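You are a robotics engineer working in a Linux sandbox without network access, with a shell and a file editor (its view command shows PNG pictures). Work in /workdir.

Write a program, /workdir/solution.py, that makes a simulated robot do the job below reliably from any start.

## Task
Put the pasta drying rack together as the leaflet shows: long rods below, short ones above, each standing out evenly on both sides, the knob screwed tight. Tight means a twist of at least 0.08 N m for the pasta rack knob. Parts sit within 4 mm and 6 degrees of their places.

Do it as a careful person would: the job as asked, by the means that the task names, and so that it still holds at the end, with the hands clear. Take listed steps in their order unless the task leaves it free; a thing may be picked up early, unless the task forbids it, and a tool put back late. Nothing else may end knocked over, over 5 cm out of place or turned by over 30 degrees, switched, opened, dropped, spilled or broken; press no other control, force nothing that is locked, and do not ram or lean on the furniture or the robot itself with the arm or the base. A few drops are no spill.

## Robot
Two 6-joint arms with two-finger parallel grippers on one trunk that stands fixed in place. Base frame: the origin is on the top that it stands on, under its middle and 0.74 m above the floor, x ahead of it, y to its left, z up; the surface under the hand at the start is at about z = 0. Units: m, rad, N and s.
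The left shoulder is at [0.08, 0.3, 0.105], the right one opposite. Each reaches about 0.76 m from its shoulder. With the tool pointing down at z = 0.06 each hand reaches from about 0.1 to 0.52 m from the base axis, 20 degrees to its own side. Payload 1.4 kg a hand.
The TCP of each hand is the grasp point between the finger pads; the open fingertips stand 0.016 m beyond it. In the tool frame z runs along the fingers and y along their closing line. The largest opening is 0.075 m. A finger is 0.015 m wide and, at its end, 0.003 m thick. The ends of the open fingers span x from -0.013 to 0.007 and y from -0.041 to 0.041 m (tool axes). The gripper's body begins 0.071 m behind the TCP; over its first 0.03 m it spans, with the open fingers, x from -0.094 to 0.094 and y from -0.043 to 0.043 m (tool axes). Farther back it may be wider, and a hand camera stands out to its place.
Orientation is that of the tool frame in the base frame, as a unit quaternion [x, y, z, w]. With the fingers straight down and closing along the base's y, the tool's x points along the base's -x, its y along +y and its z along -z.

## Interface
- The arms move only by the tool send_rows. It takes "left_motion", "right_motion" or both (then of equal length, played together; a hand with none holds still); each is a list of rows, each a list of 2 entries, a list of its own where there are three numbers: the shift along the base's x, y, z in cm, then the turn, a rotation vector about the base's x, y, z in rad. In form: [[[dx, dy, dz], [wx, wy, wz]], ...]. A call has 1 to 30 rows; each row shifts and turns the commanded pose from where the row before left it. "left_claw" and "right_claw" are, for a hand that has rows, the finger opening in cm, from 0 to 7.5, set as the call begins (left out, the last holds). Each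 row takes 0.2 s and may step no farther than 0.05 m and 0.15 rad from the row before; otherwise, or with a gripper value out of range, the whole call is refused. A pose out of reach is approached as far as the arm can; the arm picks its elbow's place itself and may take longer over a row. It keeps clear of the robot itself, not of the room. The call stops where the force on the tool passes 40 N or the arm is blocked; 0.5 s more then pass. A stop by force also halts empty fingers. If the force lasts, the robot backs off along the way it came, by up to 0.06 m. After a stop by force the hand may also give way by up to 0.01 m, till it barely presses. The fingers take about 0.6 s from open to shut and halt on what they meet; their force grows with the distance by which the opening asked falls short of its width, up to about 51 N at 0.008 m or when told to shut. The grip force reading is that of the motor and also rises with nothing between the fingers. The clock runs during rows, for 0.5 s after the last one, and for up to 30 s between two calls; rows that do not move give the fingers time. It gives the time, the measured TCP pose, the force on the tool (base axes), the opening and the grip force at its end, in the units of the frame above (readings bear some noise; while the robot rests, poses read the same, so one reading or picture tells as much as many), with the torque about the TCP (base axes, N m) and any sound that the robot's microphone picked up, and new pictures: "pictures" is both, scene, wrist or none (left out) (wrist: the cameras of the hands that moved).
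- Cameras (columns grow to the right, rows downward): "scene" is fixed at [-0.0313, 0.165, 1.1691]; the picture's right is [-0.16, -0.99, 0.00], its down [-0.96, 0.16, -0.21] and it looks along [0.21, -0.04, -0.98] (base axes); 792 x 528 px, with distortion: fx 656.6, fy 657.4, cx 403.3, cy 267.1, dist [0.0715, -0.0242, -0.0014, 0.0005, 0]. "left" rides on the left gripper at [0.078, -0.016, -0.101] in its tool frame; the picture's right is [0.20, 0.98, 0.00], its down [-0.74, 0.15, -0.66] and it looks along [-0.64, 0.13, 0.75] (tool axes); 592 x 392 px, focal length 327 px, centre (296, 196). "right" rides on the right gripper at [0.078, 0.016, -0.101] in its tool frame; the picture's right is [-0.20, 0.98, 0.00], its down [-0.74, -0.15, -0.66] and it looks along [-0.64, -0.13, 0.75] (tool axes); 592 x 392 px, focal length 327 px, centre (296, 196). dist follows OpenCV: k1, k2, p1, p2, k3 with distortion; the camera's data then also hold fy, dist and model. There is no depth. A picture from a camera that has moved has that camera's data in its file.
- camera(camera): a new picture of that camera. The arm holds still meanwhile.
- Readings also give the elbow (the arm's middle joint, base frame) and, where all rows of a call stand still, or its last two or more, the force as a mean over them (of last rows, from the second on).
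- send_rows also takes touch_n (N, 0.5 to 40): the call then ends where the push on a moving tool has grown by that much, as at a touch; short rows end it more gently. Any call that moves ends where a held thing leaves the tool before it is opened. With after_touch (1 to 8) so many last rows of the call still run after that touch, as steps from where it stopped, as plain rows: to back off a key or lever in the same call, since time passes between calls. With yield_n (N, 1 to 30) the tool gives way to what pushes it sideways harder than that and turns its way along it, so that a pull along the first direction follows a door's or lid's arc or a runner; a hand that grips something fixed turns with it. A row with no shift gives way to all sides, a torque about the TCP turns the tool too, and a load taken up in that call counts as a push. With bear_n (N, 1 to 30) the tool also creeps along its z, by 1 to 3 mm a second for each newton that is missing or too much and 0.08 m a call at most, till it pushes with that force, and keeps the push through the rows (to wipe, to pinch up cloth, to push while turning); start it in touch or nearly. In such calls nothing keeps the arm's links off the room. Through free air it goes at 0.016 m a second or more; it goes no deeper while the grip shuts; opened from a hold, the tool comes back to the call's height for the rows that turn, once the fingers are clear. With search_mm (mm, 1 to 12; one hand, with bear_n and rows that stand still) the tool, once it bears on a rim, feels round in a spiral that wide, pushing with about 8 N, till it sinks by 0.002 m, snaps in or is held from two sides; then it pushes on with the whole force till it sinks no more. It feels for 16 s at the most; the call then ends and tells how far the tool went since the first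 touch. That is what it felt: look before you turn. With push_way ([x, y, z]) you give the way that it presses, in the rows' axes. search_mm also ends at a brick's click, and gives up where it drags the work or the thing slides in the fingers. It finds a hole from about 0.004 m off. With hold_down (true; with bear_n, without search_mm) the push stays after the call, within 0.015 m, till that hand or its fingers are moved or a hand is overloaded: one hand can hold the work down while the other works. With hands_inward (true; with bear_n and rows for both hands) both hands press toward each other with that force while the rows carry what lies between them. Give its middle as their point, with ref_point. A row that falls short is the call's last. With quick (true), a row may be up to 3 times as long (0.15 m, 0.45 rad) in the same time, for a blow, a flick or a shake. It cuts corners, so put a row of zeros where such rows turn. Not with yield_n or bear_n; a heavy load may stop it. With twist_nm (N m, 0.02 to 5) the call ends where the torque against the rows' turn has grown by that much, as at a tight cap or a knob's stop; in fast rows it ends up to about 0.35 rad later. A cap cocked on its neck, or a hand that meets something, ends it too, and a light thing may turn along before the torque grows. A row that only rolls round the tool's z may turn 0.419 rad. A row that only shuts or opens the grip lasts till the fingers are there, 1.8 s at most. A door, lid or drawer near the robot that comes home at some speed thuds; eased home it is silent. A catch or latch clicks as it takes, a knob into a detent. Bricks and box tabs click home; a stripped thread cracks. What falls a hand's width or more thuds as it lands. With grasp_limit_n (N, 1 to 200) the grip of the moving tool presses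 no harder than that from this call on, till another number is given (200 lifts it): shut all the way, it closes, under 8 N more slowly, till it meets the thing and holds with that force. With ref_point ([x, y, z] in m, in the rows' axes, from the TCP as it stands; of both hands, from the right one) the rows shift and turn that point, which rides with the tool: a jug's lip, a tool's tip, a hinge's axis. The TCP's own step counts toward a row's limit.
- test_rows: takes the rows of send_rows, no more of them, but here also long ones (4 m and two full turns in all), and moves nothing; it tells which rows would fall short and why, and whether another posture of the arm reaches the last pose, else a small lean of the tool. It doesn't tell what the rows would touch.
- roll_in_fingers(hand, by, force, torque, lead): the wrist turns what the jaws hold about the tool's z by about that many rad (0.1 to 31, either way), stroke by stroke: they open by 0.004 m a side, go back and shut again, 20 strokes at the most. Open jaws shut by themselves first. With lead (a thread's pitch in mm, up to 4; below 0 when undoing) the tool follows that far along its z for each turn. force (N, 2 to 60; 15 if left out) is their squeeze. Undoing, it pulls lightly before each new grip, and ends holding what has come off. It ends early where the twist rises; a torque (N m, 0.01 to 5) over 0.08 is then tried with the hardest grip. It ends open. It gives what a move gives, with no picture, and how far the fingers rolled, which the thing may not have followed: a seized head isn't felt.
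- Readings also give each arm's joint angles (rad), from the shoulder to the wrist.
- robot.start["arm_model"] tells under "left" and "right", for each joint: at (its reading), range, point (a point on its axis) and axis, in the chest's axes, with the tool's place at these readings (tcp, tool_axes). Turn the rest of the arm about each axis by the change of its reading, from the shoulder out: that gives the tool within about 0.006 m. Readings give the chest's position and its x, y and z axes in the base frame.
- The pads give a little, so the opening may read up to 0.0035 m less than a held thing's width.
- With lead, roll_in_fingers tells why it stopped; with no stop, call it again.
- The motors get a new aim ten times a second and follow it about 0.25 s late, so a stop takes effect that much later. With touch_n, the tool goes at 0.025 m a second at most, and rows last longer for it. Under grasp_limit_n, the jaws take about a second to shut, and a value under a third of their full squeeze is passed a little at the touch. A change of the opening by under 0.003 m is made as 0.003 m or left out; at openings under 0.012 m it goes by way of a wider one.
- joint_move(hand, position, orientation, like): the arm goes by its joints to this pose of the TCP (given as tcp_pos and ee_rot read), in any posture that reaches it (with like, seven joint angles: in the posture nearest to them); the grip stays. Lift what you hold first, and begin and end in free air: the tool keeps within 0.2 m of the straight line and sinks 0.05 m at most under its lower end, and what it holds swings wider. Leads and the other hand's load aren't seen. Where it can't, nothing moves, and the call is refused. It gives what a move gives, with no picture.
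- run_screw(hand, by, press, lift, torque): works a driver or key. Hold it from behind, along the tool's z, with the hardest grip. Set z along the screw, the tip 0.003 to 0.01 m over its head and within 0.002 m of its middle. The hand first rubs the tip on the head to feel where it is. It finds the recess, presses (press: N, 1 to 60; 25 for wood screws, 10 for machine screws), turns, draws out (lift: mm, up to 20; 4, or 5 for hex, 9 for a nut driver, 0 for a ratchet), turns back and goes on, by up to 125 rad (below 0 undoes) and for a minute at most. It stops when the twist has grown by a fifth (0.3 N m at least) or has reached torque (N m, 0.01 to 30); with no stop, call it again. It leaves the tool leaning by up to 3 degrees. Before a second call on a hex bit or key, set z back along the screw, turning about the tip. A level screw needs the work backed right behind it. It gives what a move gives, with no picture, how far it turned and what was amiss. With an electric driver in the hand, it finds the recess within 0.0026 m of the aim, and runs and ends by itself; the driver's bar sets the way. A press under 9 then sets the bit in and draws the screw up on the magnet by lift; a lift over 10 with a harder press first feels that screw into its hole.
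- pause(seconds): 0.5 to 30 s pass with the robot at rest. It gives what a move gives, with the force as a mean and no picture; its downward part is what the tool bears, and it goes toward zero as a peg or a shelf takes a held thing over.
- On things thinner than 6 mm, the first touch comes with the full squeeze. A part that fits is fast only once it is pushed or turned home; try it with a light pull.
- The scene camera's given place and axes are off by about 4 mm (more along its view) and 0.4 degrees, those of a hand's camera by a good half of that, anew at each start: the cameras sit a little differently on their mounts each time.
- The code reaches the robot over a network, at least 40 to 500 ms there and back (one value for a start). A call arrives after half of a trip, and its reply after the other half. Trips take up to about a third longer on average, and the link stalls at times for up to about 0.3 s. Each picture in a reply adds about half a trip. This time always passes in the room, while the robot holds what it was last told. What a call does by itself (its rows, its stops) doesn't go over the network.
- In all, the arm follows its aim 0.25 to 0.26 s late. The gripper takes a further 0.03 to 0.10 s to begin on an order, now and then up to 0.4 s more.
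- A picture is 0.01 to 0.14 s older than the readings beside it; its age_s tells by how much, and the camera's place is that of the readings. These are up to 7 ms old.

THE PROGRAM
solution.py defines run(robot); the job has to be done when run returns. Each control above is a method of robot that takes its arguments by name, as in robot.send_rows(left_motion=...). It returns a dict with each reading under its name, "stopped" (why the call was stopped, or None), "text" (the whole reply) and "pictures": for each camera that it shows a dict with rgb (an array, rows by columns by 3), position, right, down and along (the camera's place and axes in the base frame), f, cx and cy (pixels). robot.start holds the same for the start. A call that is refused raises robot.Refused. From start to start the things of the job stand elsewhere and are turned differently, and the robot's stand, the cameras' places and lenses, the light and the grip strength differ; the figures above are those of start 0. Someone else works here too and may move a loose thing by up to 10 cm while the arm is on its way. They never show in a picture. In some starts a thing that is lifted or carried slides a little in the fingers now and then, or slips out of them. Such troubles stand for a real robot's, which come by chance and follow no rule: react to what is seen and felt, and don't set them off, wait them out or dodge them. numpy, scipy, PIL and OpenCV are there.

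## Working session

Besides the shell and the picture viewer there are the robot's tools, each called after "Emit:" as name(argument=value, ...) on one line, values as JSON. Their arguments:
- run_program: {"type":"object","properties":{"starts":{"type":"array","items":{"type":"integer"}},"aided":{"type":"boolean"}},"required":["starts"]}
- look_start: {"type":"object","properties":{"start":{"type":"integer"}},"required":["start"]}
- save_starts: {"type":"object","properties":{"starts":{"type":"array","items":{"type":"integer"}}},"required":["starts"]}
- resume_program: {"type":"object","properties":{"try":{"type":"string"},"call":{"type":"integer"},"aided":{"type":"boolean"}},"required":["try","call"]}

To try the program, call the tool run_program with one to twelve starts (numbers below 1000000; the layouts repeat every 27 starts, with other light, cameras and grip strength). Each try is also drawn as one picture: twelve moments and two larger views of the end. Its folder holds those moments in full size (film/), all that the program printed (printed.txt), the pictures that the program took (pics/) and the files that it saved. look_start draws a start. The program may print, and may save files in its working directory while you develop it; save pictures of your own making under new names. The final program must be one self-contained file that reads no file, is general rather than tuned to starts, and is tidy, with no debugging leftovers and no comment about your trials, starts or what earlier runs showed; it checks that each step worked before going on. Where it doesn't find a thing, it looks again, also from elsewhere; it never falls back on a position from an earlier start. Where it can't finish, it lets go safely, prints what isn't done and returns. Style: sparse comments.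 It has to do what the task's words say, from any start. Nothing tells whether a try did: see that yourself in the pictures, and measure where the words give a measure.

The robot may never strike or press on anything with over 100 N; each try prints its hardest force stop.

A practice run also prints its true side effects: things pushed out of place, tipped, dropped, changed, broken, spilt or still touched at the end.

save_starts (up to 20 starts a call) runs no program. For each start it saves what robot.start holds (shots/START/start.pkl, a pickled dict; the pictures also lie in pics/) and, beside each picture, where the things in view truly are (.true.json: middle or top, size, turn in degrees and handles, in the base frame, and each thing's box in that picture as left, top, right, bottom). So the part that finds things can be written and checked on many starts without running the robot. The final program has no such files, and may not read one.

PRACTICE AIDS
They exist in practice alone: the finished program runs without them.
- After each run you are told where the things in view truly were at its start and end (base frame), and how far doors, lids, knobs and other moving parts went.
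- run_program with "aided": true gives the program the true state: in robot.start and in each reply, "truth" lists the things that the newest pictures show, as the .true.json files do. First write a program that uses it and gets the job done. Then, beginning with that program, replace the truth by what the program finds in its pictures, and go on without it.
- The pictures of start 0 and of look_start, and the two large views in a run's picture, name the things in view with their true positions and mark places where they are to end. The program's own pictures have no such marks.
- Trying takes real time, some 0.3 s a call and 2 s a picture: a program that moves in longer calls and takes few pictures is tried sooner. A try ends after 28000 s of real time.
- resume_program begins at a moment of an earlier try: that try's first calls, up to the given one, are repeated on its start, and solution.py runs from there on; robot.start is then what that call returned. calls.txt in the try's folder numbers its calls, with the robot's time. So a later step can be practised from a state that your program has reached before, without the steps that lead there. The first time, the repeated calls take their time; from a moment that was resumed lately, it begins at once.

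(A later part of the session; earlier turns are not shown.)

```bash
cd /workdir && cat dev/src/c*.py dev/src/d*.py
```

```text
# ---------------------------------------------------------------- belief

def spread(move, rotate):
    """Covariance of a pose from standard deviations in mm and degrees."""
    return np.diag(np.r_[np.ones(3) * move * MM, np.ones(3) * rotate * DEG] ** 2)


def nudge(x):
    return frame(spin(x[..., 3:]), x[..., :3])


def twists(T):
    """World twists for small shifts and turns of T in its own axes."""
    R = T[:3, :3]
    return np.block([[R, np.cross(T[:3, 3], R.T).T], [np.zeros((3, 3)), R]])


def level_doubt(T, shape, move, rotate):
    """A spread in the world's axes about the shape's middle, expressed in the axes of its pose T."""
    B = twists(inverse(T) @ shift(carry(T, shape.middle)))
    return B @ spread(np.array(move), np.array(rotate)) @ B.T


class Belief:
    def __init__(self):
        self.x, self.P, self.things = np.zeros(0), np.zeros((0, 0)), []

    @property
    def state(self):
        return self.x.copy(), self.P.copy(), [(thing.parent, thing.local) for thing in self.things]

    @state.setter
    def state(self, state):
        self.x, self.P = state[0].copy(), state[1].copy()
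        for thing, place in zip(self.things, state[2]):
            thing.parent, thing.local = place

    def add(self, covariance, mean=0.0):
        n = len(self.x)
        self.x, self.P = np.r_[self.x, np.ones(len(covariance)) * mean], block_diag(self.P, covariance)
        return slice(n, len(self.x))

    def mix(self, slot, A, covariance):
        self.x[slot] = A @ self.x[slot]
        self.P[slot] = A @ self.P[slot]
        self.P[:, slot] = self.P[:, slot] @ A.T
        self.P[slot, slot] += covariance


class Thing:
    """A pose that rides on a parent: an arm, another thing or (None) the table."""

    def __init__(self, belief, name, shape=None):
        self.belief, self.name, self.shape = belief, name, shape
        self.slot = belief.add(spread(0, 0))
        self.parent = self.local = None
        belief.things.append(self)

    @property
    def known(self):
        return self.local is not None

    @property
    def pose(self):
        T = self.local @ nudge(self.belief.x[self.slot])
        return self.parent.pose @ T if self.parent else T

    def jacobian(self):
        J = self.parent.jacobian() if self.parent else np.zeros((6, len(self.belief.x)))
        J[:, self.slot] = twists(self.pose)
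        return J

    def put(self, T, doubt, parent=None):
        """Sets the world pose, with a doubt in the thing's own axes."""
        self.parent, self.local = parent, inverse(parent.pose) @ T if parent else T
        self.belief.mix(self.slot, np.zeros((6, 6)), doubt)

    def attach(self, parent, doubt):
        """Lets the thing ride on another parent from where it is."""
        T, P = self.pose, self.belief.P
        A = np.linalg.solve(twists(T), self.jacobian() - (parent.jacobian() if parent else 0))
        self.parent, self.local, self.belief.x[self.slot] = parent, inverse(parent.pose) @ T if parent else T, 0
        P[self.slot] = A @ P
        P[:, self.slot] = P @ A.T
        P[self.slot, self.slot] += doubt

    def loosen(self, doubt):
        self.belief.P[self.slot, self.slot] += doubt

    def displace(self, change):
        """Changes the pose in the thing's own axes."""
        self.local = self.local @ nudge(self.belief.x[self.slot]) @ change
        self.belief.x[self.slot] = 0
        self.belief.mix(self.slot, twists(inverse(change)), spread(0, 0))

    def ground(self):
        """Takes it that the thing rests on the table, if it nearly seems to."""
        T, middle, belief = self.pose, self.shape.middle, self.belief
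        resting = max((R @ S for R in self.shape.restings for S in self.shape.symmetries), key=lambda R: R[2, :3] @ T[2, :3])
        off = np.r_[(carry(resting, middle) - carry(T, middle))[2], swing(T[:3, :3] @ resting[2, :3], EZ)[:2]]
        J = np.linalg.solve(twists(shift(carry(T, middle))), self.jacobian())[2:5]
        trust = np.linalg.inv(J @ belief.P @ J.T + spread(0.7, 0.3)[2:5, 2:5])
        if off @ trust @ off < 25:
            gain = belief.P @ J.T @ trust
            belief.x, belief.P = belief.x + gain @ off, belief.P - gain @ J @ belief.P

    def seen_from(self, other):
        return inverse(other.pose) @ self.pose

    def doubt_from(self, other, point=np.zeros(3)):
        """Standard deviations, along its own axes, of a point of the thing relative to another thing."""
        J = np.linalg.solve(twists(self.pose @ shift(point)), self.jacobian() - other.jacobian())[:3]
        return np.sqrt(np.diag(J @ self.belief.P @ J.T))


class Linkage:
    """An arm's true posture: its reading plus, for each joint, an offset, sag, backlash and what is left as play.

    The arm's base is a little off too, in such a way that the offsets do not shift the hand where it starts.
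    """

    ERROR_MEAN = np.array([[0, -0.15, 0.3, 0, 0, 0], [0, 0.06, 0, 0.28, 0, 0.1], [0, 0.1, 0, 0.07, 0.15, 0.45],
                           [-0.11, 0, 0, 0, 0, 0]]) * DEG
    ERROR_DOUBT = np.array([[0.4, 0.6, 0.5, 3, 1.6, 2.2], [0, 0.03, 0.03, 0.12, 0.15, 0.2], [0, 0.08, 0, 0.06, 0.06, 0.12],
                            [0.05, 0.02, 0.02, 0.03, 0.04, 0.05]]) * DEG
    PLAY = np.array([0.07, 0.05, 0.04, 0.08, 0.09, 0.18]) * DEG

    def __init__(self, belief, name, q):
        self.belief, self.name, self.side = belief, name, SIDES[name]
        self.read, self.trail, self.opening = q, np.zeros(6), OPEN
        self.terms = self.error_terms(q, self.trail)
        self.pivot = chain(self.side, q)[6][:3, 3]
        mix = np.eye(30)
        mix[24:27, :6] = -(twists(shift(-self.pivot)) @ screws(self.side, q))[:3]
        doubt = block_diag(np.diag(self.ERROR_DOUBT.ravel() ** 2), spread(1.6, [0.4, 0.55, 0.1]))
        mean = np.r_[self.ERROR_MEAN.ravel(), -1.8 * MM, 0, 0, -0.2 * DEG * self.side, -0.95 * DEG, 0]
        first = belief.add(mix @ doubt @ mix.T, mix @ mean).start
        self.errors, self.footing = slice(first, first + 24), slice(first + 24, first + 30)
        self.play = belief.add(np.diag(self.PLAY ** 2))
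        self.camera = Thing(belief, name)
        self.camera.put(self.pose @ camera_mount(self.side), spread(2.3, 0.25), self)

    def error_terms(self, q, trail):
        torque = weight_torques(self.side, q)
        return np.array([np.ones(6), torque, np.tanh(torque / 0.05), trail])

    def take_reading(self, q):
        keep = np.exp(-abs(q - self.read) / 0.02)
        self.belief.mix(self.play, np.diag(keep), np.diag((1 - keep ** 2) * self.PLAY ** 2))
        self.read, self.trail = q, np.clip(self.trail + (q - self.read) / 0.003, -1, 1)
        self.terms = self.error_terms(q, self.trail)

    def error(self, terms):
        return np.sum(terms * self.belief.x[self.errors].reshape(-1, 6), 0)

    @property
    def base(self):
        return about(self.pivot, nudge(self.belief.x[self.footing]))

    @property
    def joints(self):
        return self.read + self.error(self.terms) + self.belief.x[self.play]

    @property
    def pose(self):
        return self.links(self.joints)[6]

    def links(self, q):
        return self.base @ chain(self.side, q)

    def posture(self, T):
        return joints_for(self.side, inverse(self.base) @ T)

    def reading_for(self, q):
        """What the joints will read when they truly stand at q."""
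        near = np.exp(-abs(q - self.joints) / 0.05)
        terms = self.error_terms(q - self.error(self.terms), self.trail * near)
        return q - self.error(terms) - self.belief.x[self.play] * near

    def jacobian(self):
        J = np.zeros((6, len(self.belief.x)))
        J[:, self.play] = twists(self.base) @ screws(self.side, self.joints)
        J[:, self.errors] = np.hstack([J[:, self.play] * t for t in self.terms])
        J[:, self.footing] = twists(self.base @ shift(self.pivot))
        return J


# ---------------------------------------------------------------- vision

def likeness(rgb, colour):
    r, g, b = np.moveaxis(np.log(rgb + 6), -1, 0)
    if colour == 'wood':
        return ramp(r - b, 0.25, 0.45) * ramp(g - b - 0.8 * (r - g), -0.03, 0.1) * ramp(r - g, 0.02, 0.12)
    if colour == 'rod':
        return ramp(r - g, 0.1, 0.22) * ramp(g - b - 1.1 * (r - g), 0.06, -0.04) * ramp(r - g, 0.9, 0.7)
    if colour == 'red':
        return ramp(r - g - 0.7 * (g - b), 0.35, 0.55)
    if colour == 'warm':
        return ramp(r - b, 0, 0.18) * ramp(r - g, 0, 0.07) * ramp(r, 3.4, 3.9)
    return ramp(g, 4.0, 4.6) * ramp(b - r, 0.22, 0.1)


def sample(image, uv, how=cv2.INTER_LINEAR):
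    flat = uv.reshape(-1, 2).astype(np.float32)
    grid = np.pad(flat, ((0, -len(flat) % 1024 + 1024), (0, 0))).reshape(-1, 1024, 2)
    values = cv2.remap(image, grid, None, how)
    return values.reshape(-1, *image.shape[2:])[:len(flat)].reshape(*uv.shape[:-1], *image.shape[2:])


def camera_pose(picture):
    axes = np.array([picture['right'], picture['down'], picture['along']]).T
    return frame(Rotation.from_matrix(axes).as_matrix(), picture['position'])


def pixels(camera, points, f, centre):
    ahead = carry(inverse(camera), points)
    return ahead[..., :2] / np.maximum(ahead[..., 2:], 1e-3) * f + centre, ahead[..., 2]


def paint(image, outlines, values=itertools.repeat(0)):
    for uv, value in zip(outlines, values):
        cv2.fillConvexPoly(image, cv2.convexHull(uv.clip(-9000, 9000).round().astype(np.int32)), float(value))
    return image


def shrink(image, width):
    return cv2.erode(image, np.ones((width, width), np.uint8), borderValue=0)


class View:
    """A picture, white-balanced, and for each pixel how far it sees before the robot is in the way."""

    FAR = 9

    def __init__(self, picture, camera, arms):
        self.camera, self.f = camera, float(picture['f'])
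        self.centre = np.array([picture['cx'], picture['cy']]) - 0.5
        self.pose = camera.pose
        rgb = np.asarray(picture['rgb'], np.float32)
        self.size, valid = rgb.shape[:2], np.ones(rgb.shape[:2], np.float32)
        if picture.get('dist') is not None:
            lens = np.array([[self.f, 0, self.centre[0]], [0, self.f, self.centre[1]], [0, 0, 1]])
            given = lens + np.diag([0, picture.get('fy', self.f) - self.f, 0])
            rgb, valid = (cv2.undistort(a, given, np.array(picture['dist'], float), None, lens) for a in (rgb, valid))
        sight = np.float32(self.FAR * (valid > 0.99))
        balls = np.vstack([MAST] + [arm.balls()[WRIST_END if arm is camera.parent else FINGER_END:] for arm in arms])
        for uv, depth, radius in sorted(zip(*self.project(balls[:, :3]), balls[:, 3]), key=lambda disc: -disc[1]):
            if depth > 0.03 and abs(uv).max() < 2000:
                cv2.circle(sight, tuple(int(c) for c in uv), int(self.f * radius / depth), depth, -1)
        if camera.parent:
            cast = np.median(rgb[self.hand(camera.parent, 0) < self.FAR] + 3, 0)
        else:
            uv = self.project(np.mgrid[0.05:0.6:0.02, -0.5:0.5:0.02, 0:1].reshape(3, -1).T)[0]
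            cast = np.median(sample(rgb, uv)[sample(sight, uv) > 0.9 * self.FAR], 0) / [0.78, 1, 1.17]
        self.rgb = (rgb * np.clip(cast[1] / cast, 0.7, 1.4)).astype(np.float32)
        r, g, b = cv2.split(cv2.GaussianBlur(self.rgb, (0, 0), 1.5) + 10)
        dark = (b < 1.15 * r) & (g < (min(1.7 * cast[1] + 25, 120) if camera.parent else 120))
        for arm in arms:
            hand = np.where(dark, self.hand(arm, 0.003 if arm is camera.parent else 0.007), self.hand(arm, 0))
            sight = np.where(r < 1.2 * b, np.minimum(sight, hand), sight)
        self.sight = shrink(sight, 7)
        self.free = np.float32(self.sight == self.FAR)
        self.likeness, self.maps, self.open = {}, {}, self.free

    def project(self, points):
        return pixels(self.pose, points, self.f, self.centre)

    def shows(self, points, things):
        """Whether the points are in the picture, with neither the robot nor the things before them."""
        uv, depth = self.project(points)
        shown = (depth > 0.03) & (sample(self.sight, uv, cv2.INTER_NEAREST) > depth)
        for thing in things:
            back = inverse(thing.pose)
            for drum in thing.shape.drums:
                shown &= ~hits_drum(carry(back, self.pose[:3, 3]), carry(back, points), drum, 1.5 * MM)
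        return shown

    def hand(self, arm, margin):
        """The depth of the hand for each pixel. A finger that turns its pad to the camera lies behind what it holds."""
        halo, T = margin * np.vstack([np.eye(3), -np.eye(3)]), arm.pose
        aside, pieces = (inverse(T) @ self.pose)[1, 3], []
        for side, solid in itertools.zip_longest((1, -1), gripper_solids(arm.opening)):
            uv, depth = self.project(carry(T, np.vstack(solid[:, None] + halo)))
            if depth.min() > 0.01:
                pieces.append((uv, self.project(T[:3, 3])[1] + 0.025 if side and side * aside < arm.opening / 2 else depth.min()))
        pieces.sort(key=lambda piece: -piece[1])
        return paint(np.full(self.size, self.FAR, np.float32), [uv for uv, _ in pieces], [depth for _, depth in pieces])

    def blank(self, things):
        """Leaves the things' pixels out of the colour maps."""
        solids = [self.project(carry(thing.pose, solid)) for thing in things for solid in thing.shape.solids]
        rest = paint(np.ones(self.size, np.float32), [uv for uv, depth in solids if depth.min() > 0.01])
        self.maps, self.open = {}, self.free * shrink(rest, 5)

    def map(self, colour):
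        """For each pixel, how like the colour it is and whether it counts."""
        if colour not in self.likeness:
            self.likeness[colour] = cv2.GaussianBlur(likeness(cv2.GaussianBlur(self.rgb, (0, 0), 0.8), colour), (0, 0), 0.8)
        if colour not in self.maps:
            self.maps[colour] = np.dstack([self.likeness[colour] * self.open, self.open]).astype(np.float32)
        return self.maps[colour]


def rate(views, shape, poses):
    """How well the shape's colour shows at each of the poses (about 0 to 1)."""
    points = carry(poses, shape.probes[:, :3])
    total = 0
    for view in views:
        uv, depth = view.project(points)
        total = total + sample(view.map(shape.colour), uv) * ((depth > 0.03) * view.f / 500 / (abs(depth) + 0.2))[..., None]
    return (total[..., 0] + 0.003) / (total[..., 1] + 0.01) @ shape.probes[:, 3]


def contour(view, thing, others):
    """Visible points on the thing's edges: place in its own frame, pixel, outward direction and kind."""
    T = thing.pose
    M = inverse(view.pose) @ T
    eye = inverse(M)[:3, 3]
    curves, outlines = [(*edge, -1) for edge in thing.shape.marks(eye)], []
    body = thing.shape.solids[0]
    facing = spin(swing(EZ, unit(unit(body[[body[:, 2].argmin(), body[:, 2].argmax()]] - eye).sum(0)) + 1e-6))

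    def flatten(points):
        rays = (points - eye) @ facing
        return (1000 * rays[:, :2] / np.maximum(rays[:, 2:], 1e-3)).astype(np.float32)

    for i, solid in enumerate(thing.shape.solids):
        corners = solid[cv2.convexHull(flatten(solid), returnPoints=False)[:, 0]]
        curves.append((*loop(corners, OUTLINE), i))
        outlines.append(flatten(corners))
    rows = []
    for a, b, kind, solid in curves:
        length = np.r_[0, np.cumsum(norm(b - a, axis=1))]
        n = int(np.clip(length[-1] * view.f / norm((a + b).mean(0) / 2 - eye) / (4, 3, 9)[kind], 6, 160))
        at = np.interp((np.arange(n) + 0.5) / n * length[-1], length, np.arange(len(length)))
        k = at.astype(int)
        places = a[k] + (b - a)[k] * (at - k)[:, None]
        N = np.cross(places - eye, (b - a)[k])
        if kind != CREASE:
            N *= np.sign(np.sum(N * (places - a.mean(0)), 1))[:, None] * (1 if kind == OUTLINE else -1)
        rows.append(np.c_[places, unit((N @ M[:3, :3].T)[:, :2]), np.full(n, kind), np.full(n, solid)])
    rows = np.vstack(rows)
    world = carry(T, rows[:, :3])
    shown = view.shows(world, [other for other in others if other is not thing])
    for i, outline in enumerate(outlines):
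        foreign = np.flatnonzero(shown & (rows[:, 5] == OUTLINE) & (rows[:, 6] != i))
        shown[foreign] = [cv2.pointPolygonTest(outline, p.tolist(), True) < -3 for p in flatten(rows[foreign, :3])]
    return rows[shown, :3], view.project(world[shown])[0], rows[shown, 3:5], rows[shown, 5].astype(int)


def find_edges(view, colour, points, normal, kind, reach):
    """The best edge across each contour point: its distance in pixels and whether there is one."""
    uv, depth = view.project(points)
    t = np.arange(-reach - 3.5, reach + 3.6, 0.5)
    across = uv[:, None] + normal[:, None] * t[:, None]
    tangent = normal[:, None, ::-1] * [1, -1] * np.where(kind == CREASE, 2.0, 0.6)[:, None, None]
    profile = sum(sample(view.rgb, across + tangent * s) for s in (-2, -1, 0, 1, 2)) / 5

    def at(step):
        return profile[:, 6 + step:len(t) - 6 + step]

    inside, outside = at(-5), at(5)
    change = (at(1) + at(2) - at(-1) - at(-2)) / 2
    strength = norm(change, axis=2)
    own, beyond = (np.maximum(likeness(c, colour), 0.4 * likeness(c, 'warm')) for c in (inside, outside))
    darker = ramp(outside[..., 0] / (inside[..., 0] + 1), 0.9, 0.7) * (change[..., 0] < 0)
    merit = own * np.choose(kind[:, None], [1 - 0.75 * beyond, darker, beyond * (abs(t[6:-6]) < 2.6)])
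    merit *= np.sqrt(strength) * np.exp(-0.7 * (t[6:-6] / reach) ** 2)
    merit *= sample(view.sight, across[:, 6:-6], cv2.INTER_NEAREST) > depth[:, None]
    left, middle, right = strength[:, :-2], strength[:, 1:-1], strength[:, 2:]
    merit = merit[:, 1:-1] * (middle >= left) * (middle > right) * (middle > np.where(kind == CREASE, 5, 7)[:, None])
    best = np.arange(len(uv)), merit.argmax(1)
    fine = 0.25 * (left[best] - right[best]) / np.minimum(left[best] - 2 * middle[best] + right[best], -1e-6)
    return t[7:-7][best[1]] + np.clip(fine, -0.3, 0.3), merit[best] > 0.3


class Match:
    """The edges that a view shows near a thing's contour."""

    def __init__(self, view, thing, others, reach):
        self.view, self.thing = view, thing
        self.points, uv, self.normal, self.kind = contour(view, thing, others)
        world = carry(thing.pose, self.points)
        self.offset, self.found = find_edges(view, thing.shape.colour, world, self.normal, self.kind, reach)
        self.found &= (self.kind != CREASE) | (reach <= 3)
        self.edge = uv + self.normal * self.offset[:, None]
        # Outlines and holes may look a little too wide, and the whole thing a little too large.
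        spokes = uv - uv.sum(0) / max(len(uv), 1)
        larger = np.sum(spokes * self.normal, 1) / norm(spokes, axis=1).max(initial=1)
        size = np.hypot(0.3, 0.2 * MM * view.f / norm(world - view.pose[:3, 3], axis=1))
        self.slack = 0.7 + 1.5 * size
        self.flaws = np.c_[self.kind == OUTLINE, self.kind == HOLE_RIM, larger] * size[:, None]

    def misfit(self):
        """Pixels from each edge to the contour, and their slopes over the belief."""
        world = carry(self.thing.pose, self.points)
        uv, depth = self.view.project(world)
        slope = np.c_[self.normal * self.view.f, -np.sum(self.normal * (uv - self.view.centre), 1)] / depth[:, None]
        slope = slope @ self.view.pose[:3, :3].T
        J = np.c_[slope, np.cross(world, slope)] @ (self.thing.jacobian() - self.view.camera.jacobian())
        return np.sum(self.normal * (uv - self.edge), 1), J

    def share(self, *kinds):
        """The share of the contour that lies on edges."""
        chosen = np.isin(self.kind, kinds or (OUTLINE, HOLE_RIM))
        return np.sum(chosen & self.found & (abs(self.offset) < self.slack)) / max(chosen.sum(), 14)

    def ends(self):
        """The same for what tells the place along the thing's axis."""
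        if not isinstance(self.thing.shape, Rod):
            return self.share()
        inside = self.thing.shape.half - abs(self.points[:, 2])
        weights = (inside < 0.015) + 2 * (inside < 0.003)
        return np.sum(weights * self.found * (abs(self.offset) < self.slack)) / max(weights.sum(), 12)


def polish(views, shape, T, doubt, rounds=5, count=300):
    """A random search for the nudge of T, within the doubt, that rates best; gives it and its score."""
    dice = np.random.default_rng(0)
    mean, scatter, stiffness = np.zeros(6), doubt * 1.5, np.linalg.pinv(doubt)
    for _ in range(rounds):
        steps = np.vstack([mean, dice.multivariate_normal(mean, scatter, count, check_valid='ignore')])
        scores = rate(views, shape, T @ nudge(steps))
        best = np.argsort(0.004 * np.sum(steps @ stiffness * steps, 1) - scores)[:count // 15]
        mean, scatter = steps[best[0]], np.cov(steps[best].T) + 0.03 * scatter
    return mean, scores[best[0]]


def line_up(view, thing):
    """Moves the belief's mean so that the thing roughly covers its colour in the view."""
    belief, T = thing.belief, thing.pose
    J = np.linalg.solve(twists(T), thing.jacobian() - view.camera.jacobian())
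    doubt = J @ belief.P @ J.T
    if np.sqrt(np.trace(doubt[:3, :3]) + 0.01 * np.trace(doubt[3:5, 3:5])) > 0.015 * gap(T, view.pose)[0]:
        step = polish([view], thing.shape, T, doubt)[0]
        belief.x += belief.P @ J.T @ np.linalg.solve(doubt + spread(0.3, 0.1), step)
        view.pose = view.camera.pose


def fit(view, things, others, rough):
    """An iterated Kalman update that lays the things' contours on the view's edges; gives matches and surprise."""
    belief = view.camera.belief
    prior, n = belief.x.copy(), len(belief.x)
    P = block_diag(belief.P, np.eye(3 * len(things)))
    view.pose = view.camera.pose
    for thing in things * rough:
        line_up(view, thing)
    for span in (12, 8, 5, 3, 2):
        matches = [Match(view, thing, others, span) for thing in things]
        for scale in (0.8, 0.4, 0.25):
            H, pull = np.zeros_like(P), np.zeros(len(P))
            for i, match in enumerate(matches):
                r, J = match.misfit()
                w = match.found / (1 + (r / (scale * span + 0.2)) ** 2) ** 2 * np.where(match.kind == HOLE_RIM, 0.6, 1)
                w /= (0.2 * span) ** 2 * (1 + w.sum() / 60)
                wide = np.c_[J, np.kron(np.eye(len(things))[i], match.flaws)]
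                H += wide.T * w @ wide
                pull += wide.T * w @ (J @ (belief.x - prior) - r)
            posterior = np.linalg.solve(np.eye(len(P)) + P @ H, P)
            step = posterior @ pull
            belief.x = prior + step[:n]
            view.pose = view.camera.pose
    belief.P = (posterior + posterior.T)[:n, :n] / 2
    for match in matches:
        match.offset = -match.misfit()[0]
    return matches, step @ (pull - H @ step)


def scan_axis(view, rod, others):
    """How far a rod has to slide along its axis to match the stripe that it makes in the view."""
    step, reach = 0.0005, 180
    n = round(rod.shape.half / step)
    axis = carry(rod.pose, on_axis(*np.arange(-n - reach, n + reach + 1) * step))
    lines = axis + unit(np.cross(axis - view.pose[:3, 3], rod.pose[:3, 2])) * np.array([-8.5, -3, 0, 3, 8.5])[:, None, None] * MM
    shown = view.shows(lines, [other for other in others if other is not rod]).all(0)
    tone = np.log(cv2.blur(sample(view.rgb, view.project(lines)[0]), (5, 1)) + 12) @ (np.eye(3) - 0.2)
    core = tone[1:4].mean(0)
    own = ramp(core[:, 0] - core[:, 1], 0.05, 0.15)
    stripe = own * ramp(np.minimum(norm(tone[0] - tone[1], axis=1), norm(tone[4] - tone[3], axis=1)), 0.03, 0.12)
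    cut = ramp(norm(np.roll(core, 5, 0) - np.roll(core, -5, 0), axis=1), 0.05, 0.3) * np.roll(shown, 5) * np.roll(shown, -5)
    total = np.cumsum((stripe - 0.4) * shown - cut) * step / 0.008
    first = np.arange(8, 2 * reach - 7)
    last = first + 2 * n
    scores = total[last - 5] - total[first + 5] + cut[first] * own[first + 5] + cut[last] * own[last - 5]
    return (first[np.argmax(scores - 0.5 * abs(first / reach - 1))] - reach) * step


def scan_table(views, shape, places):
    """The best-rated pose of a shape that rests at one of the places, and its score. A rod may lie on something."""
    propped = isinstance(shape, Rod)
    resting = slide(Z, 0.008 * propped) @ shape.restings[0]
    centre = carry(resting, shape.probes[shape.probes[:, 3] > 0, :3]).mean(0)
    seen = sum(sample(view.map(shape.colour), view.project(places + centre)[0]) for view in views)
    places = places[seen[:, 0] > 0.3 * seen[:, 1] + 0.05]
    if not len(places):
        return None, 0
    places = np.random.default_rng(0).permutation(places)[:900]
    scores = np.array([rate(views, shape, shift(places) @ turn(Z, yaw) @ resting) for yaw in shape.yaws])
    found = []
    for j in np.argsort(-scores.max(0))[:4]:
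        T = shift(places[j]) @ turn(Z, shape.yaws[scores[:, j].argmax()]) @ resting
        doubt = level_doubt(T, shape, [9, 9, 10 * propped], 3 * np.array([propped, propped, len(shape.yaws) > 1]))
        step, score = polish(views, shape, T, doubt, 5 + 5 * propped)
        found.append((T @ nudge(step), score))
    return max(found, key=lambda find: find[1])
```

```bash
cd /workdir && cat dev/src/e*.py dev/src/f*.py
```

```text
# ---------------------------------------------------------------- moving one arm

class Arm(Linkage):
    """Postures and poses given to an arm are true ones; it works out the readings and leads them past friction."""

    FRICTION = np.array([5.7, 5.5, 9, 11, 10, 7.4]) * 1e-3
    LOAD_FRICTION = np.array([0, 1.1, 0, 0, 0, 0]) * 1e-3
    DROOP = np.array([0, 0.4, 0.3, 0, 0, 0]) * 1e-3
    STIFFNESS = np.array([80, 80, 80, 20, 20, 20])

    def __init__(self, cell, name):
        super().__init__(cell.belief, name, read_joints(name, cell.robot.start))
        self.cell, self.held, self.busy, self.claim = cell, None, False, NO_BALLS
        self.note(cell.robot.start)
        self.aim, self.aim_doubt = chain(self.side, self.read)[6], 1

    def note(self, reply):
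        self.take_reading(read_joints(self.name, reply))
        self.opening = reply[self.name + '_gripper_width']

    def load(self):
        """Balls round what the hand holds, in the tool's axes."""
        return place_balls(self.held.seen_from(self), self.held.shape.balls) if self.held else NO_BALLS

    def balls(self, q=None, opening=None, load=NO_BALLS):
        links = self.links(self.joints if q is None else q)
        return np.concatenate([arm_balls(links, self.opening if opening is None else opening), place_balls(links[6], load)], -2)

    def room(self, T):
        return joint_room(self.posture(T) - self.error(self.terms)) / 0.2 - 0.15

    def holding(self, T):
        """The pose of the hand that puts what it holds at T."""
        return T @ inverse(self.held.seen_from(self))

    def doubt_hold(self, move, pivot):
        """Allows for the held thing having slid along the pads (mm) and pivoted between them (degrees)."""
        B = twists(inverse(self.held.seen_from(self)))
        self.held.loosen(B @ spread(move * np.array([1, 0.4, 1]), pivot * np.array([0.3, 1, 0.3])) @ B.T)

    def lost_hold(self):
        return self.held is not None and self.opening < self.held.shape.width - 0.007

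    def send(self, aims, opening=None):
        rows = []
        for aim in aims:
            row = np.array([(aim - self.aim)[:3, 3] * 100, spin_of(aim @ inverse(self.aim))])
            pieces = int(max(norm(row[0]) / 4.9, norm(row[1]) / 0.148)) + 1
            rows += [(row / pieces).tolist()] * pieces
            self.aim = aim
        claw = {} if opening is None else {self.name + '_claw': opening * 100}
        for i in range(0, len(rows), 30):
            try:
                reply = self.cell.robot.send_rows(**{self.name + '_motion': rows[i:i + 30]}, **claw)
                trouble = reply['stopped'] or 'out of reach' * ('out of reach' in reply['text'])
                for arm in self.cell.arms:
                    arm.note(reply)
            except self.cell.robot.Refused as refusal:
                trouble = f'refused, {refusal}'
            if trouble:
                self.aim, self.aim_doubt = chain(self.side, self.read)[6], 20
                raise (Shortfall if trouble == 'out of reach' else Setback)(f'the {self.name} arm stopped: {trouble}')
            if self.lost_hold():
                raise Setback(f'the {self.held.name} has left the fingers')

    def set_jaws(self, opening):
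        self.send([self.aim] * 3, opening)

    def aim_for(self, q, way, press=0):
        """The aim that brings the joints to q when they come the given way (+1, -1, or 0 to rest), pressing down (N)."""
        torque, T = weight_torques(self.side, q), chain(self.side, q)[6]
        point = carry(T @ self.held.local, self.held.shape.middle) if self.held else T[:3, 3]
        lift = (self.held.shape.weight if self.held else 0) - press
        lead = ((self.FRICTION + self.LOAD_FRICTION * abs(torque)) * way - self.DROOP * torque
                + np.r_[EZ, np.cross(point, EZ)] @ screws(self.side, q) * lift / self.STIFFNESS)
        return chain(self.side, np.clip(self.reading_for(q) + lead, JOINT_LOW + 0.005, JOINT_HIGH - 0.005))[6]

    def learn(self, T, drift=0.1):
        """Takes a part of what a free move missed pose T by as an error in the record of the robot's aim."""
        self.aim_doubt = gain = (self.aim_doubt + drift) / (self.aim_doubt + drift + 1)
        off = inverse(T) @ self.pose
        self.aim = self.aim @ nudge(gain * np.r_[off[:3, 3].clip(-0.008, 0.008), spin_of(off).clip(-0.03, 0.03)])

    def drive(self, path, pace=1.0, opening=None, press=0):
        """Follows a dense path of postures, easing in and out."""
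        path = np.vstack([self.joints, path])
        tools = chain(self.side, path)[6]
        far, wide = gap(tools[:-1], tools[1:])
        time = np.r_[0, np.cumsum(np.max([far / 0.04, wide / 0.13, abs(np.diff(path, axis=0)).max(1) / 0.15], 0) / pace + 1e-9)]
        steps = np.cumsum(np.r_[0.3, 0.7, np.ones(int(time[-1])), 0.7, 0.3, 0.1])
        stops = np.array([np.interp(steps / steps[-1] * time[-1], time, joint) for joint in path.T]).T
        aims, way = [], np.zeros(6)
        for i, (before, q) in enumerate(zip(np.vstack([path[0], stops]), stops)):
            way = np.clip(way + (q - before) / 0.002, -1, 1)
            aims.append(self.aim_for(q, way, min(press, 6 * (i + 1))))
        self.send(aims + [aims[-1]] * (3 if press > 6 else 1) + [self.aim_for(path[-1], 0)], opening)

    def follow(self, poses, pace=0.5, **options):
        path = self.posture(poses)
        if joint_room(path).min() < -0.08:
            raise Setback(f'the {self.name} arm cannot go that way')
        self.drive(path, pace, **options)

    def glide(self, T, pace=0.5, **options):
        self.follow(line(self.pose, T), pace, **options)

    def settle(self, T, within, onward, point=np.zeros(3), tries=6):
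        """Comes at pose T again and again, each joint from the same side, until a point of the hand is on its line."""
        goal = self.posture(T)
        run_up = goal - self.posture(shift(-0.005 * onward) @ T)
        way = np.where(run_up < -0.001, -1, 1)
        run_up = way * np.clip(abs(run_up), 0.008, 0.04)
        for _ in range(tries):
            off = carry(self.pose, point) - carry(T, point)
            if norm(off - 0.7 * (off @ onward) * onward) < within and gap(self.pose, T)[1] < 0.015:
                break
            if gap(self.pose, T)[0] > 0.004 or gap(self.pose, T)[1] > 0.03:
                self.glide(T, 0.3)
            else:
                self.send([self.aim_for(goal - run_up, -way)] * 2
                          + [self.aim_for(goal - run_up * s, way) for s in (0.8, 0.4, 0.1, 0, 0)] + [self.aim_for(goal, 0.5 * way)])
            self.learn(T, 0.6)


# ---------------------------------------------------------------- both arms among the things on the table

PARKS = np.array([[swung, *fold, 0, 0] for fold in ((-0.6, 1.65, 1.25), (-0.45, 1.25, 1.3), (-0.15, 0.65, 1.3))
                  for swung in (0, 0.5, 1, 1.5)])
Guess = namedtuple('Guess', 'merit matches worst surprise jolted slides state')


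class Cell:
    """Finds ways and viewpoints for the arms and keeps the belief in step with the pictures."""

    def __init__(self, robot):
        self.robot, self.belief, self.dice = robot, Belief(), np.random.default_rng(0)
        self.arms = [Arm(self, name) for name in ('left', 'right')]
        self.scene_camera = Thing(self.belief, 'scene')
        self.scene_camera.put(camera_pose(robot.start['pictures']['scene']), spread([4, 4, 8], 0.4))
        picture = robot.start['pictures']['left']
        self.lens, self.picture_size = (picture['f'], np.array([picture['cx'], picture['cy']])), np.shape(picture['rgb'])[:2]
        self.things, self.rack, self.at_hand = [], [], None
        self.bounds = np.array([[-0.25, -0.45, 0.06], [0.44, 0.43, 1]])

    def add(self, name, shape):
        self.things.append(Thing(self.belief, name, shape))
        return self.things[-1]

    def other(self, arm):
        return self.arms[arm is self.arms[0]]

    def stranger(self, arm):
        """The other arm's balls, widened by the distance that the robot keeps between its arms."""
        other = self.other(arm)
        return other.balls(load=other.load()) + [0, 0, 0, 0.016]

    def obstacles(self, *without, rack_move=np.eye(4)):
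        without = [*without, *(arm.held for arm in self.arms)]
        return {thing: rack_move @ thing.pose if thing in self.rack else thing.pose
                for thing in self.things if thing.known and thing not in without}

    def clearance(self, arm, q, obstacles, opening=None, load=None, touch=None, strangers=NO_BALLS):
        """The least gap of each posture. Given things that the load may touch, it and the fingers may come near to all."""
        balls = arm.balls(q, opening, arm.load() if load is None else load)
        moving = np.delete(balls, [ARM_END - 2, ARM_END - 1], -2)
        centres, radii = moving[..., :3], moving[..., 3]
        index = np.arange(radii.shape[-1])
        carried = index >= ARM_END - 2
        close, outer = ((index < FINGER_END) | carried) & (touch is not None), (index < HAND_END) | carried
        gaps = centres[..., 2] - radii + close * (0.004 + carried)
        for thing, T in obstacles.items():
            apart = thing.shape.distance(carry(inverse(T), centres)) - radii
            gaps = np.minimum(gaps, apart + carried * (thing in (touch or ())))
        gaps *= np.where(close, 4, 1)
        room = np.minimum(centres - self.bounds[0], self.bounds[1] - centres).min(-1) - radii + 0.025
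        own = ball_gaps(moving[..., outer, :], balls[..., WRIST_END + 1:ARM_END, :]).min(-1) - 0.012
        return np.minimum(np.min([gaps, room, ball_gaps(moving, np.vstack([BODY, strangers])) - 0.01], (0, -1)), own)

    def ease(self, arm, T, obstacles, load=None, **how):
        """Near 1 where the hand can take pose T with room to spare; below 0 where it cannot."""
        ease = arm.room(T)
        able = ease > 0
        if able.any():
            load = load[able] if np.ndim(load) > 2 else load
            ease[able] = np.minimum(ease[able], self.clearance(arm, arm.posture(T[able]), obstacles, load=load, **how) / 0.03 - 0.1)
        return np.tanh(ease)

    def route(self, arm, goal):
        """Postures that lead to the goal, from trees grown at both ends; None if there is no way."""
        start, load = arm.joints, arm.load() + np.outer(norm(arm.load()[:, :3], axis=1), [0, 0, 0, 0.04])
        how = dict(obstacles=self.obstacles(), load=load, strangers=self.stranger(arm))
        ends, caution = np.array([start, goal]), 1
        tight = self.clearance(arm, ends, **how) - 0.002
        if tight[1] < -0.008:
            return None

        def between(a, b):
            return np.linspace(a, b, int(norm(b - a) / 0.035) + 2)

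        def free(postures):
            need = np.minimum(0.018 + 0.017 * caution ** 2, (tight + 0.06 * caution * norm(postures[:, None] - ends, axis=2)).min(1))
            return (self.clearance(arm, postures, **how) > need) & (joint_room(postures) > min(0, *joint_room(ends) - 0.01))

        def grow(branch, target):
            """The branch led on toward the target, and some way along what stops it."""
            ahead = between(branch[-1], target)
            branch = np.vstack([branch, ahead[1:np.cumprod(free(ahead)).sum()]])
            for _ in range(min(int(norm(target - branch[-1]) / 0.035), 12)):
                steps = unit(unit(target - branch[-1]) + self.dice.normal(size=(50, 6)) * np.linspace(0.1, 1.5, 50)[:, None])
                branch = np.vstack([branch, (branch[-1] + 0.035 * steps)[free(branch[-1] + 0.035 * steps)][:1]])
            return branch

        if free(between(start, goal)).all():
            return between(start, goal)
        trees = [ends[:1]], [ends[1:]]
        for i in range(300):
            mine, theirs, caution = trees[i % 2], trees[1 - i % 2], 0.98 * caution
            blend = self.dice.dirichlet([1, 1, 1]) @ [start, goal, np.r_[ends[i % 2, 0], -0.4, 1.2, 1, ends[i % 2, 4:]]]
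            target = np.clip(blend + self.dice.normal(0, min(0.1 + i / 60, 0.8), 6), JOINT_LOW + 0.15, JOINT_HIGH - 0.15)
            target[2] = np.clip(target[2], 0.6, 2.7)
            mine.append(grow(min(mine, key=lambda branch: norm(branch[-1] - target)), target))
            near = min(theirs, key=lambda branch: norm(branch[-1] - mine[-1][-1]))
            bridge = between(mine[-1][-1], near[-1])
            if free(bridge).all():
                path = np.vstack([mine[-1], bridge, near[::-1]])[::1 - 2 * (i % 2)]
                for _ in range(30):
                    j, k = np.sort(self.dice.integers(-5, len(path) + 5, 2)).clip(0, len(path) - 1)
                    if free(between(path[j], path[k])).all():
                        path = np.vstack([path[:j], between(path[j], path[k]), path[k:]])
                return path
        return None

    def travel(self, arm, goal, opening=None):
        """Drives the arm to the goal, slowly where it is tight, if there is a way; tells whether there was."""
        for _ in range(3):
            path = self.route(arm, goal)
            if path is None:
                break
            gaps = minimum_filter1d(self.clearance(arm, path, self.obstacles()), 7)
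            with suppress(Shortfall):
                arm.drive(path, 0.3 + 0.7 * ramp(gaps, 0.012, 0.045), opening)
                arm.learn(arm.links(goal)[6])
                return True
        return False

    def move(self, arm, goal, opening=None):
        other, balls = self.other(arm), arm.balls(goal, load=arm.load())
        self.make_room(other, balls)
        if not self.travel(arm, goal, opening):
            if not other.busy:
                self.park(other, balls)
            if other.busy or not self.travel(arm, goal, opening):
                raise Setback(f'no free way for the {arm.name} arm')

    def make_room(self, arm, balls):
        if not arm.busy and ball_gaps(arm.balls()[:ARM_END - 3], balls).min() < 0.05:
            self.park(arm, balls)

    def park(self, arm, balls=NO_BALLS):
        postures = PARKS * [arm.side, 1, 1, 1, 1, 1]
        gaps = self.clearance(arm, postures, self.obstacles(), strangers=np.vstack([self.stranger(arm), self.other(arm).claim, balls]))
        if not any(self.travel(arm, goal) for goal in postures[np.argsort(-np.minimum(gaps, 0.045), kind='stable')[:4]]):
            raise Setback(f'the {arm.name} arm cannot get out of the way')

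    def reserve(self, arm, poses):
        """Keeps the other arm away from where this one is going to work."""
        arm.claim = np.vstack(arm.balls(arm.posture(np.array(poses)), OPEN, arm.load()))
        self.make_room(self.other(arm), arm.claim)

    def picture(self, arm=None):
        """A view from an arm's camera or from the scene camera."""
        camera = arm.camera if arm else self.scene_camera
        picture = self.robot.camera(camera=camera.name)['pictures'][camera.name]
        if arm:
            arm.take_reading(joints_for(arm.side, camera_pose(picture) @ inverse(camera_mount(arm.side))))
        return View(picture, camera, self.arms)

    def in_sight(self, arm, cameras, points):
        """For each camera pose, the share of the points that it would show."""
        hand = [pixels(camera_mount(arm.side), solid, *self.lens)[0] for solid in gripper_solids(OPEN)]
        free = shrink(paint(np.ones(self.picture_size, np.float32), hand), 25)
        shown = sample(free, pixels(cameras, points, *self.lens)[0]) > 0.9
        eyes = cameras[:, None, :3, 3]
        for thing in self.things:
            for drum in thing.shape.drums * thing.known:
                back = inverse(thing.pose)
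                own = thing.shape.distance(carry(back, points)) < 0.005
                shown &= own | ~hits_drum(carry(back, eyes), carry(back, points), drum, 0.003)
        for ball in self.other(arm).balls():
            t = np.sum((ball[:3] - eyes) * (points - eyes), -1) / np.sum((points - eyes) ** 2, -1)
            shown &= norm(eyes + (points - eyes) * t.clip(0, 1)[..., None] - ball[:3], axis=-1) > ball[3]
        return shown.mean(1)

    def viewpoint(self, arm, points, distance, dislike):
        """A posture from which the arm's camera shows the points, and its cost."""
        n, middle, found, (f, centre) = 16000, points.mean(0), [], self.lens
        strangers = np.vstack([self.stranger(arm), self.other(arm).claim])
        for slack in (0, 0.3, 0.6, 1, 1, 1):
            wide = 105 + 125 * slack
            rays = unit(np.c_[self.dice.uniform((-wide, 45 - centre[1]), (wide, 0), (n, 2)) / f, np.ones(n)])
            R = Rotation.from_quat(self.dice.normal(size=(n, 4))).as_matrix()
            far = self.dice.uniform(distance[0], distance[1] + 0.2 * slack, (n, 1))
            cameras = frame(R, middle - (R @ rays[..., None])[..., 0] * far)
            tools = cameras @ inverse(arm.camera.seen_from(arm))
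            ease = self.ease(arm, tools, self.obstacles(), opening=OPEN, strangers=strangers)
            found.append([values[ease > 0.45 - 0.15 * slack] for values in (cameras, tools, ease)])
            cameras, tools, ease = map(np.concatenate, zip(*found))
            if len(tools) > 20:
                break
        if not len(tools):
            return None, np.inf
        q, sight = arm.posture(tools), cameras[:, :3, 3] - middle
        strain = 0.5 * (1 - ease) + 0.2 * norm(q - arm.joints, axis=1) + ramp(abs(q[:, 0]), 1.1, 1.7) + ramp(tools[:, 2, 2], 0.1, 0.6)
        cost = 4 * (1 - self.in_sight(arm, cameras, points)) + 3 * norm(sight, axis=1) + strain + dislike(unit(sight), q)
        return q[cost.argmin()], cost.min()

    def look_at(self, points, distance, dislike, arm=None):
        """Takes the given arm, or the better of the free ones, to where it sees the points."""
        arms, blocked = [arm] if arm else [free for free in self.arms if not free.busy], None
        for _ in range(4):
            offers = [(*self.viewpoint(a, points, distance, dislike), a) for a in arms]
            q, _, arm = min(offers, key=lambda offer: offer[1] + 3 * (offer[2] is blocked))
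            try:
                if q is not None:
                    self.move(arm, q, opening=OPEN)
                    return self.picture(arm)
            except Setback:
                blocked = arm
        raise Setback('no place to look from')

    def look_round(self, points, axis, slant, sights, distance=(0.13, 0.38)):
        """Looks at a slant to the axis, from a side that the list of sights does not hold yet, and adds it."""
        def dislike(sight, _):
            alike = [(unit(np.cross(sight, axis)) @ unit(np.cross(old, axis))) ** 2 + 0.3 * sight @ old for old in sights]
            return 2.5 * abs(sight @ axis - slant) + 2.5 * sum(alike) / max(len(sights), 1)

        view = self.look_at(points, distance, dislike)
        sights.append(unit(view.pose[:3, 3] - points.mean(0)))
        return view

    def jolt(self, thing):
        """Allows for the thing having slid in the fingers, or having been pushed a little."""
        if thing.parent in self.arms:
            thing.parent.doubt_hold(5, 10)
        else:
            thing = self.rack[0] if thing in self.rack else thing
            thing.loosen(level_doubt(thing.pose, thing.shape, [8, 8, 0], [0, 0, 5]))

    def track(self, view, *things):
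        """Fits the things to the view; gives the matches of those that it really shows."""
        before, known = self.belief.state, [thing for thing in self.things if thing.known]
        view.pose = view.camera.pose
        things = [thing for thing in things if np.sum(contour(view, thing, known)[3] == OUTLINE) > 8]
        rods = [thing for thing in things if isinstance(thing.shape, Rod)]

        def attempt(rough=False, jolted=None, slides=()):
            self.belief.state = before
            if jolted:
                self.jolt(jolted)
            for rod, by in slides:
                rod.displace(slide(Z, by))
                rod.loosen(spread([0, 0, 2 + min(abs(by) / MM / 2, 10)], 0))
            matches, surprise = fit(view, things, known, rough)
            merit = sum(match.share() + 0.4 * (match.thing in rods) * match.ends() for match in matches)
            merit -= surprise / 200 + 0.15 * bool(jolted) + sum(0.05 if rod is self.at_hand else 0.3 for rod, _ in slides)
            return Guess(merit, dict(zip(things, matches)), min(matches, key=lambda match: match.share(OUTLINE)),
                         surprise, jolted, slides, self.belief.state)

        def adopt(*guesses):
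            guess = max(guesses, key=lambda guess: guess.merit)
            self.belief.state = guess.state
            view.pose = view.camera.pose
            return guess

        while things:
            best = adopt(attempt(True), attempt())
            if best.worst.share() < 0.7 or best.surprise > 30:
                best = adopt(best, attempt(True, best.worst.thing))
            for rod in rods:
                if rod in things and best.matches[rod].ends() < (0.8 if rod is self.at_hand else 0.5):
                    by = scan_axis(view, rod, known) + (self.belief.x - before[0])[rod.slot][2]
                    if rod is self.at_hand or abs(by) > 0.006:
                        moved = attempt(False, best.jolted, [*best.slides, (rod, by)])
                        best = adopt(best, moved) if moved.matches[rod].ends() > 0.65 else adopt(best)
            if best.worst.share(OUTLINE) > 0.5 and best.surprise < 60:
                return best.matches
            things.remove(best.worst.thing)
        self.belief.state = before
        view.pose = view.camera.pose
        return {}
```

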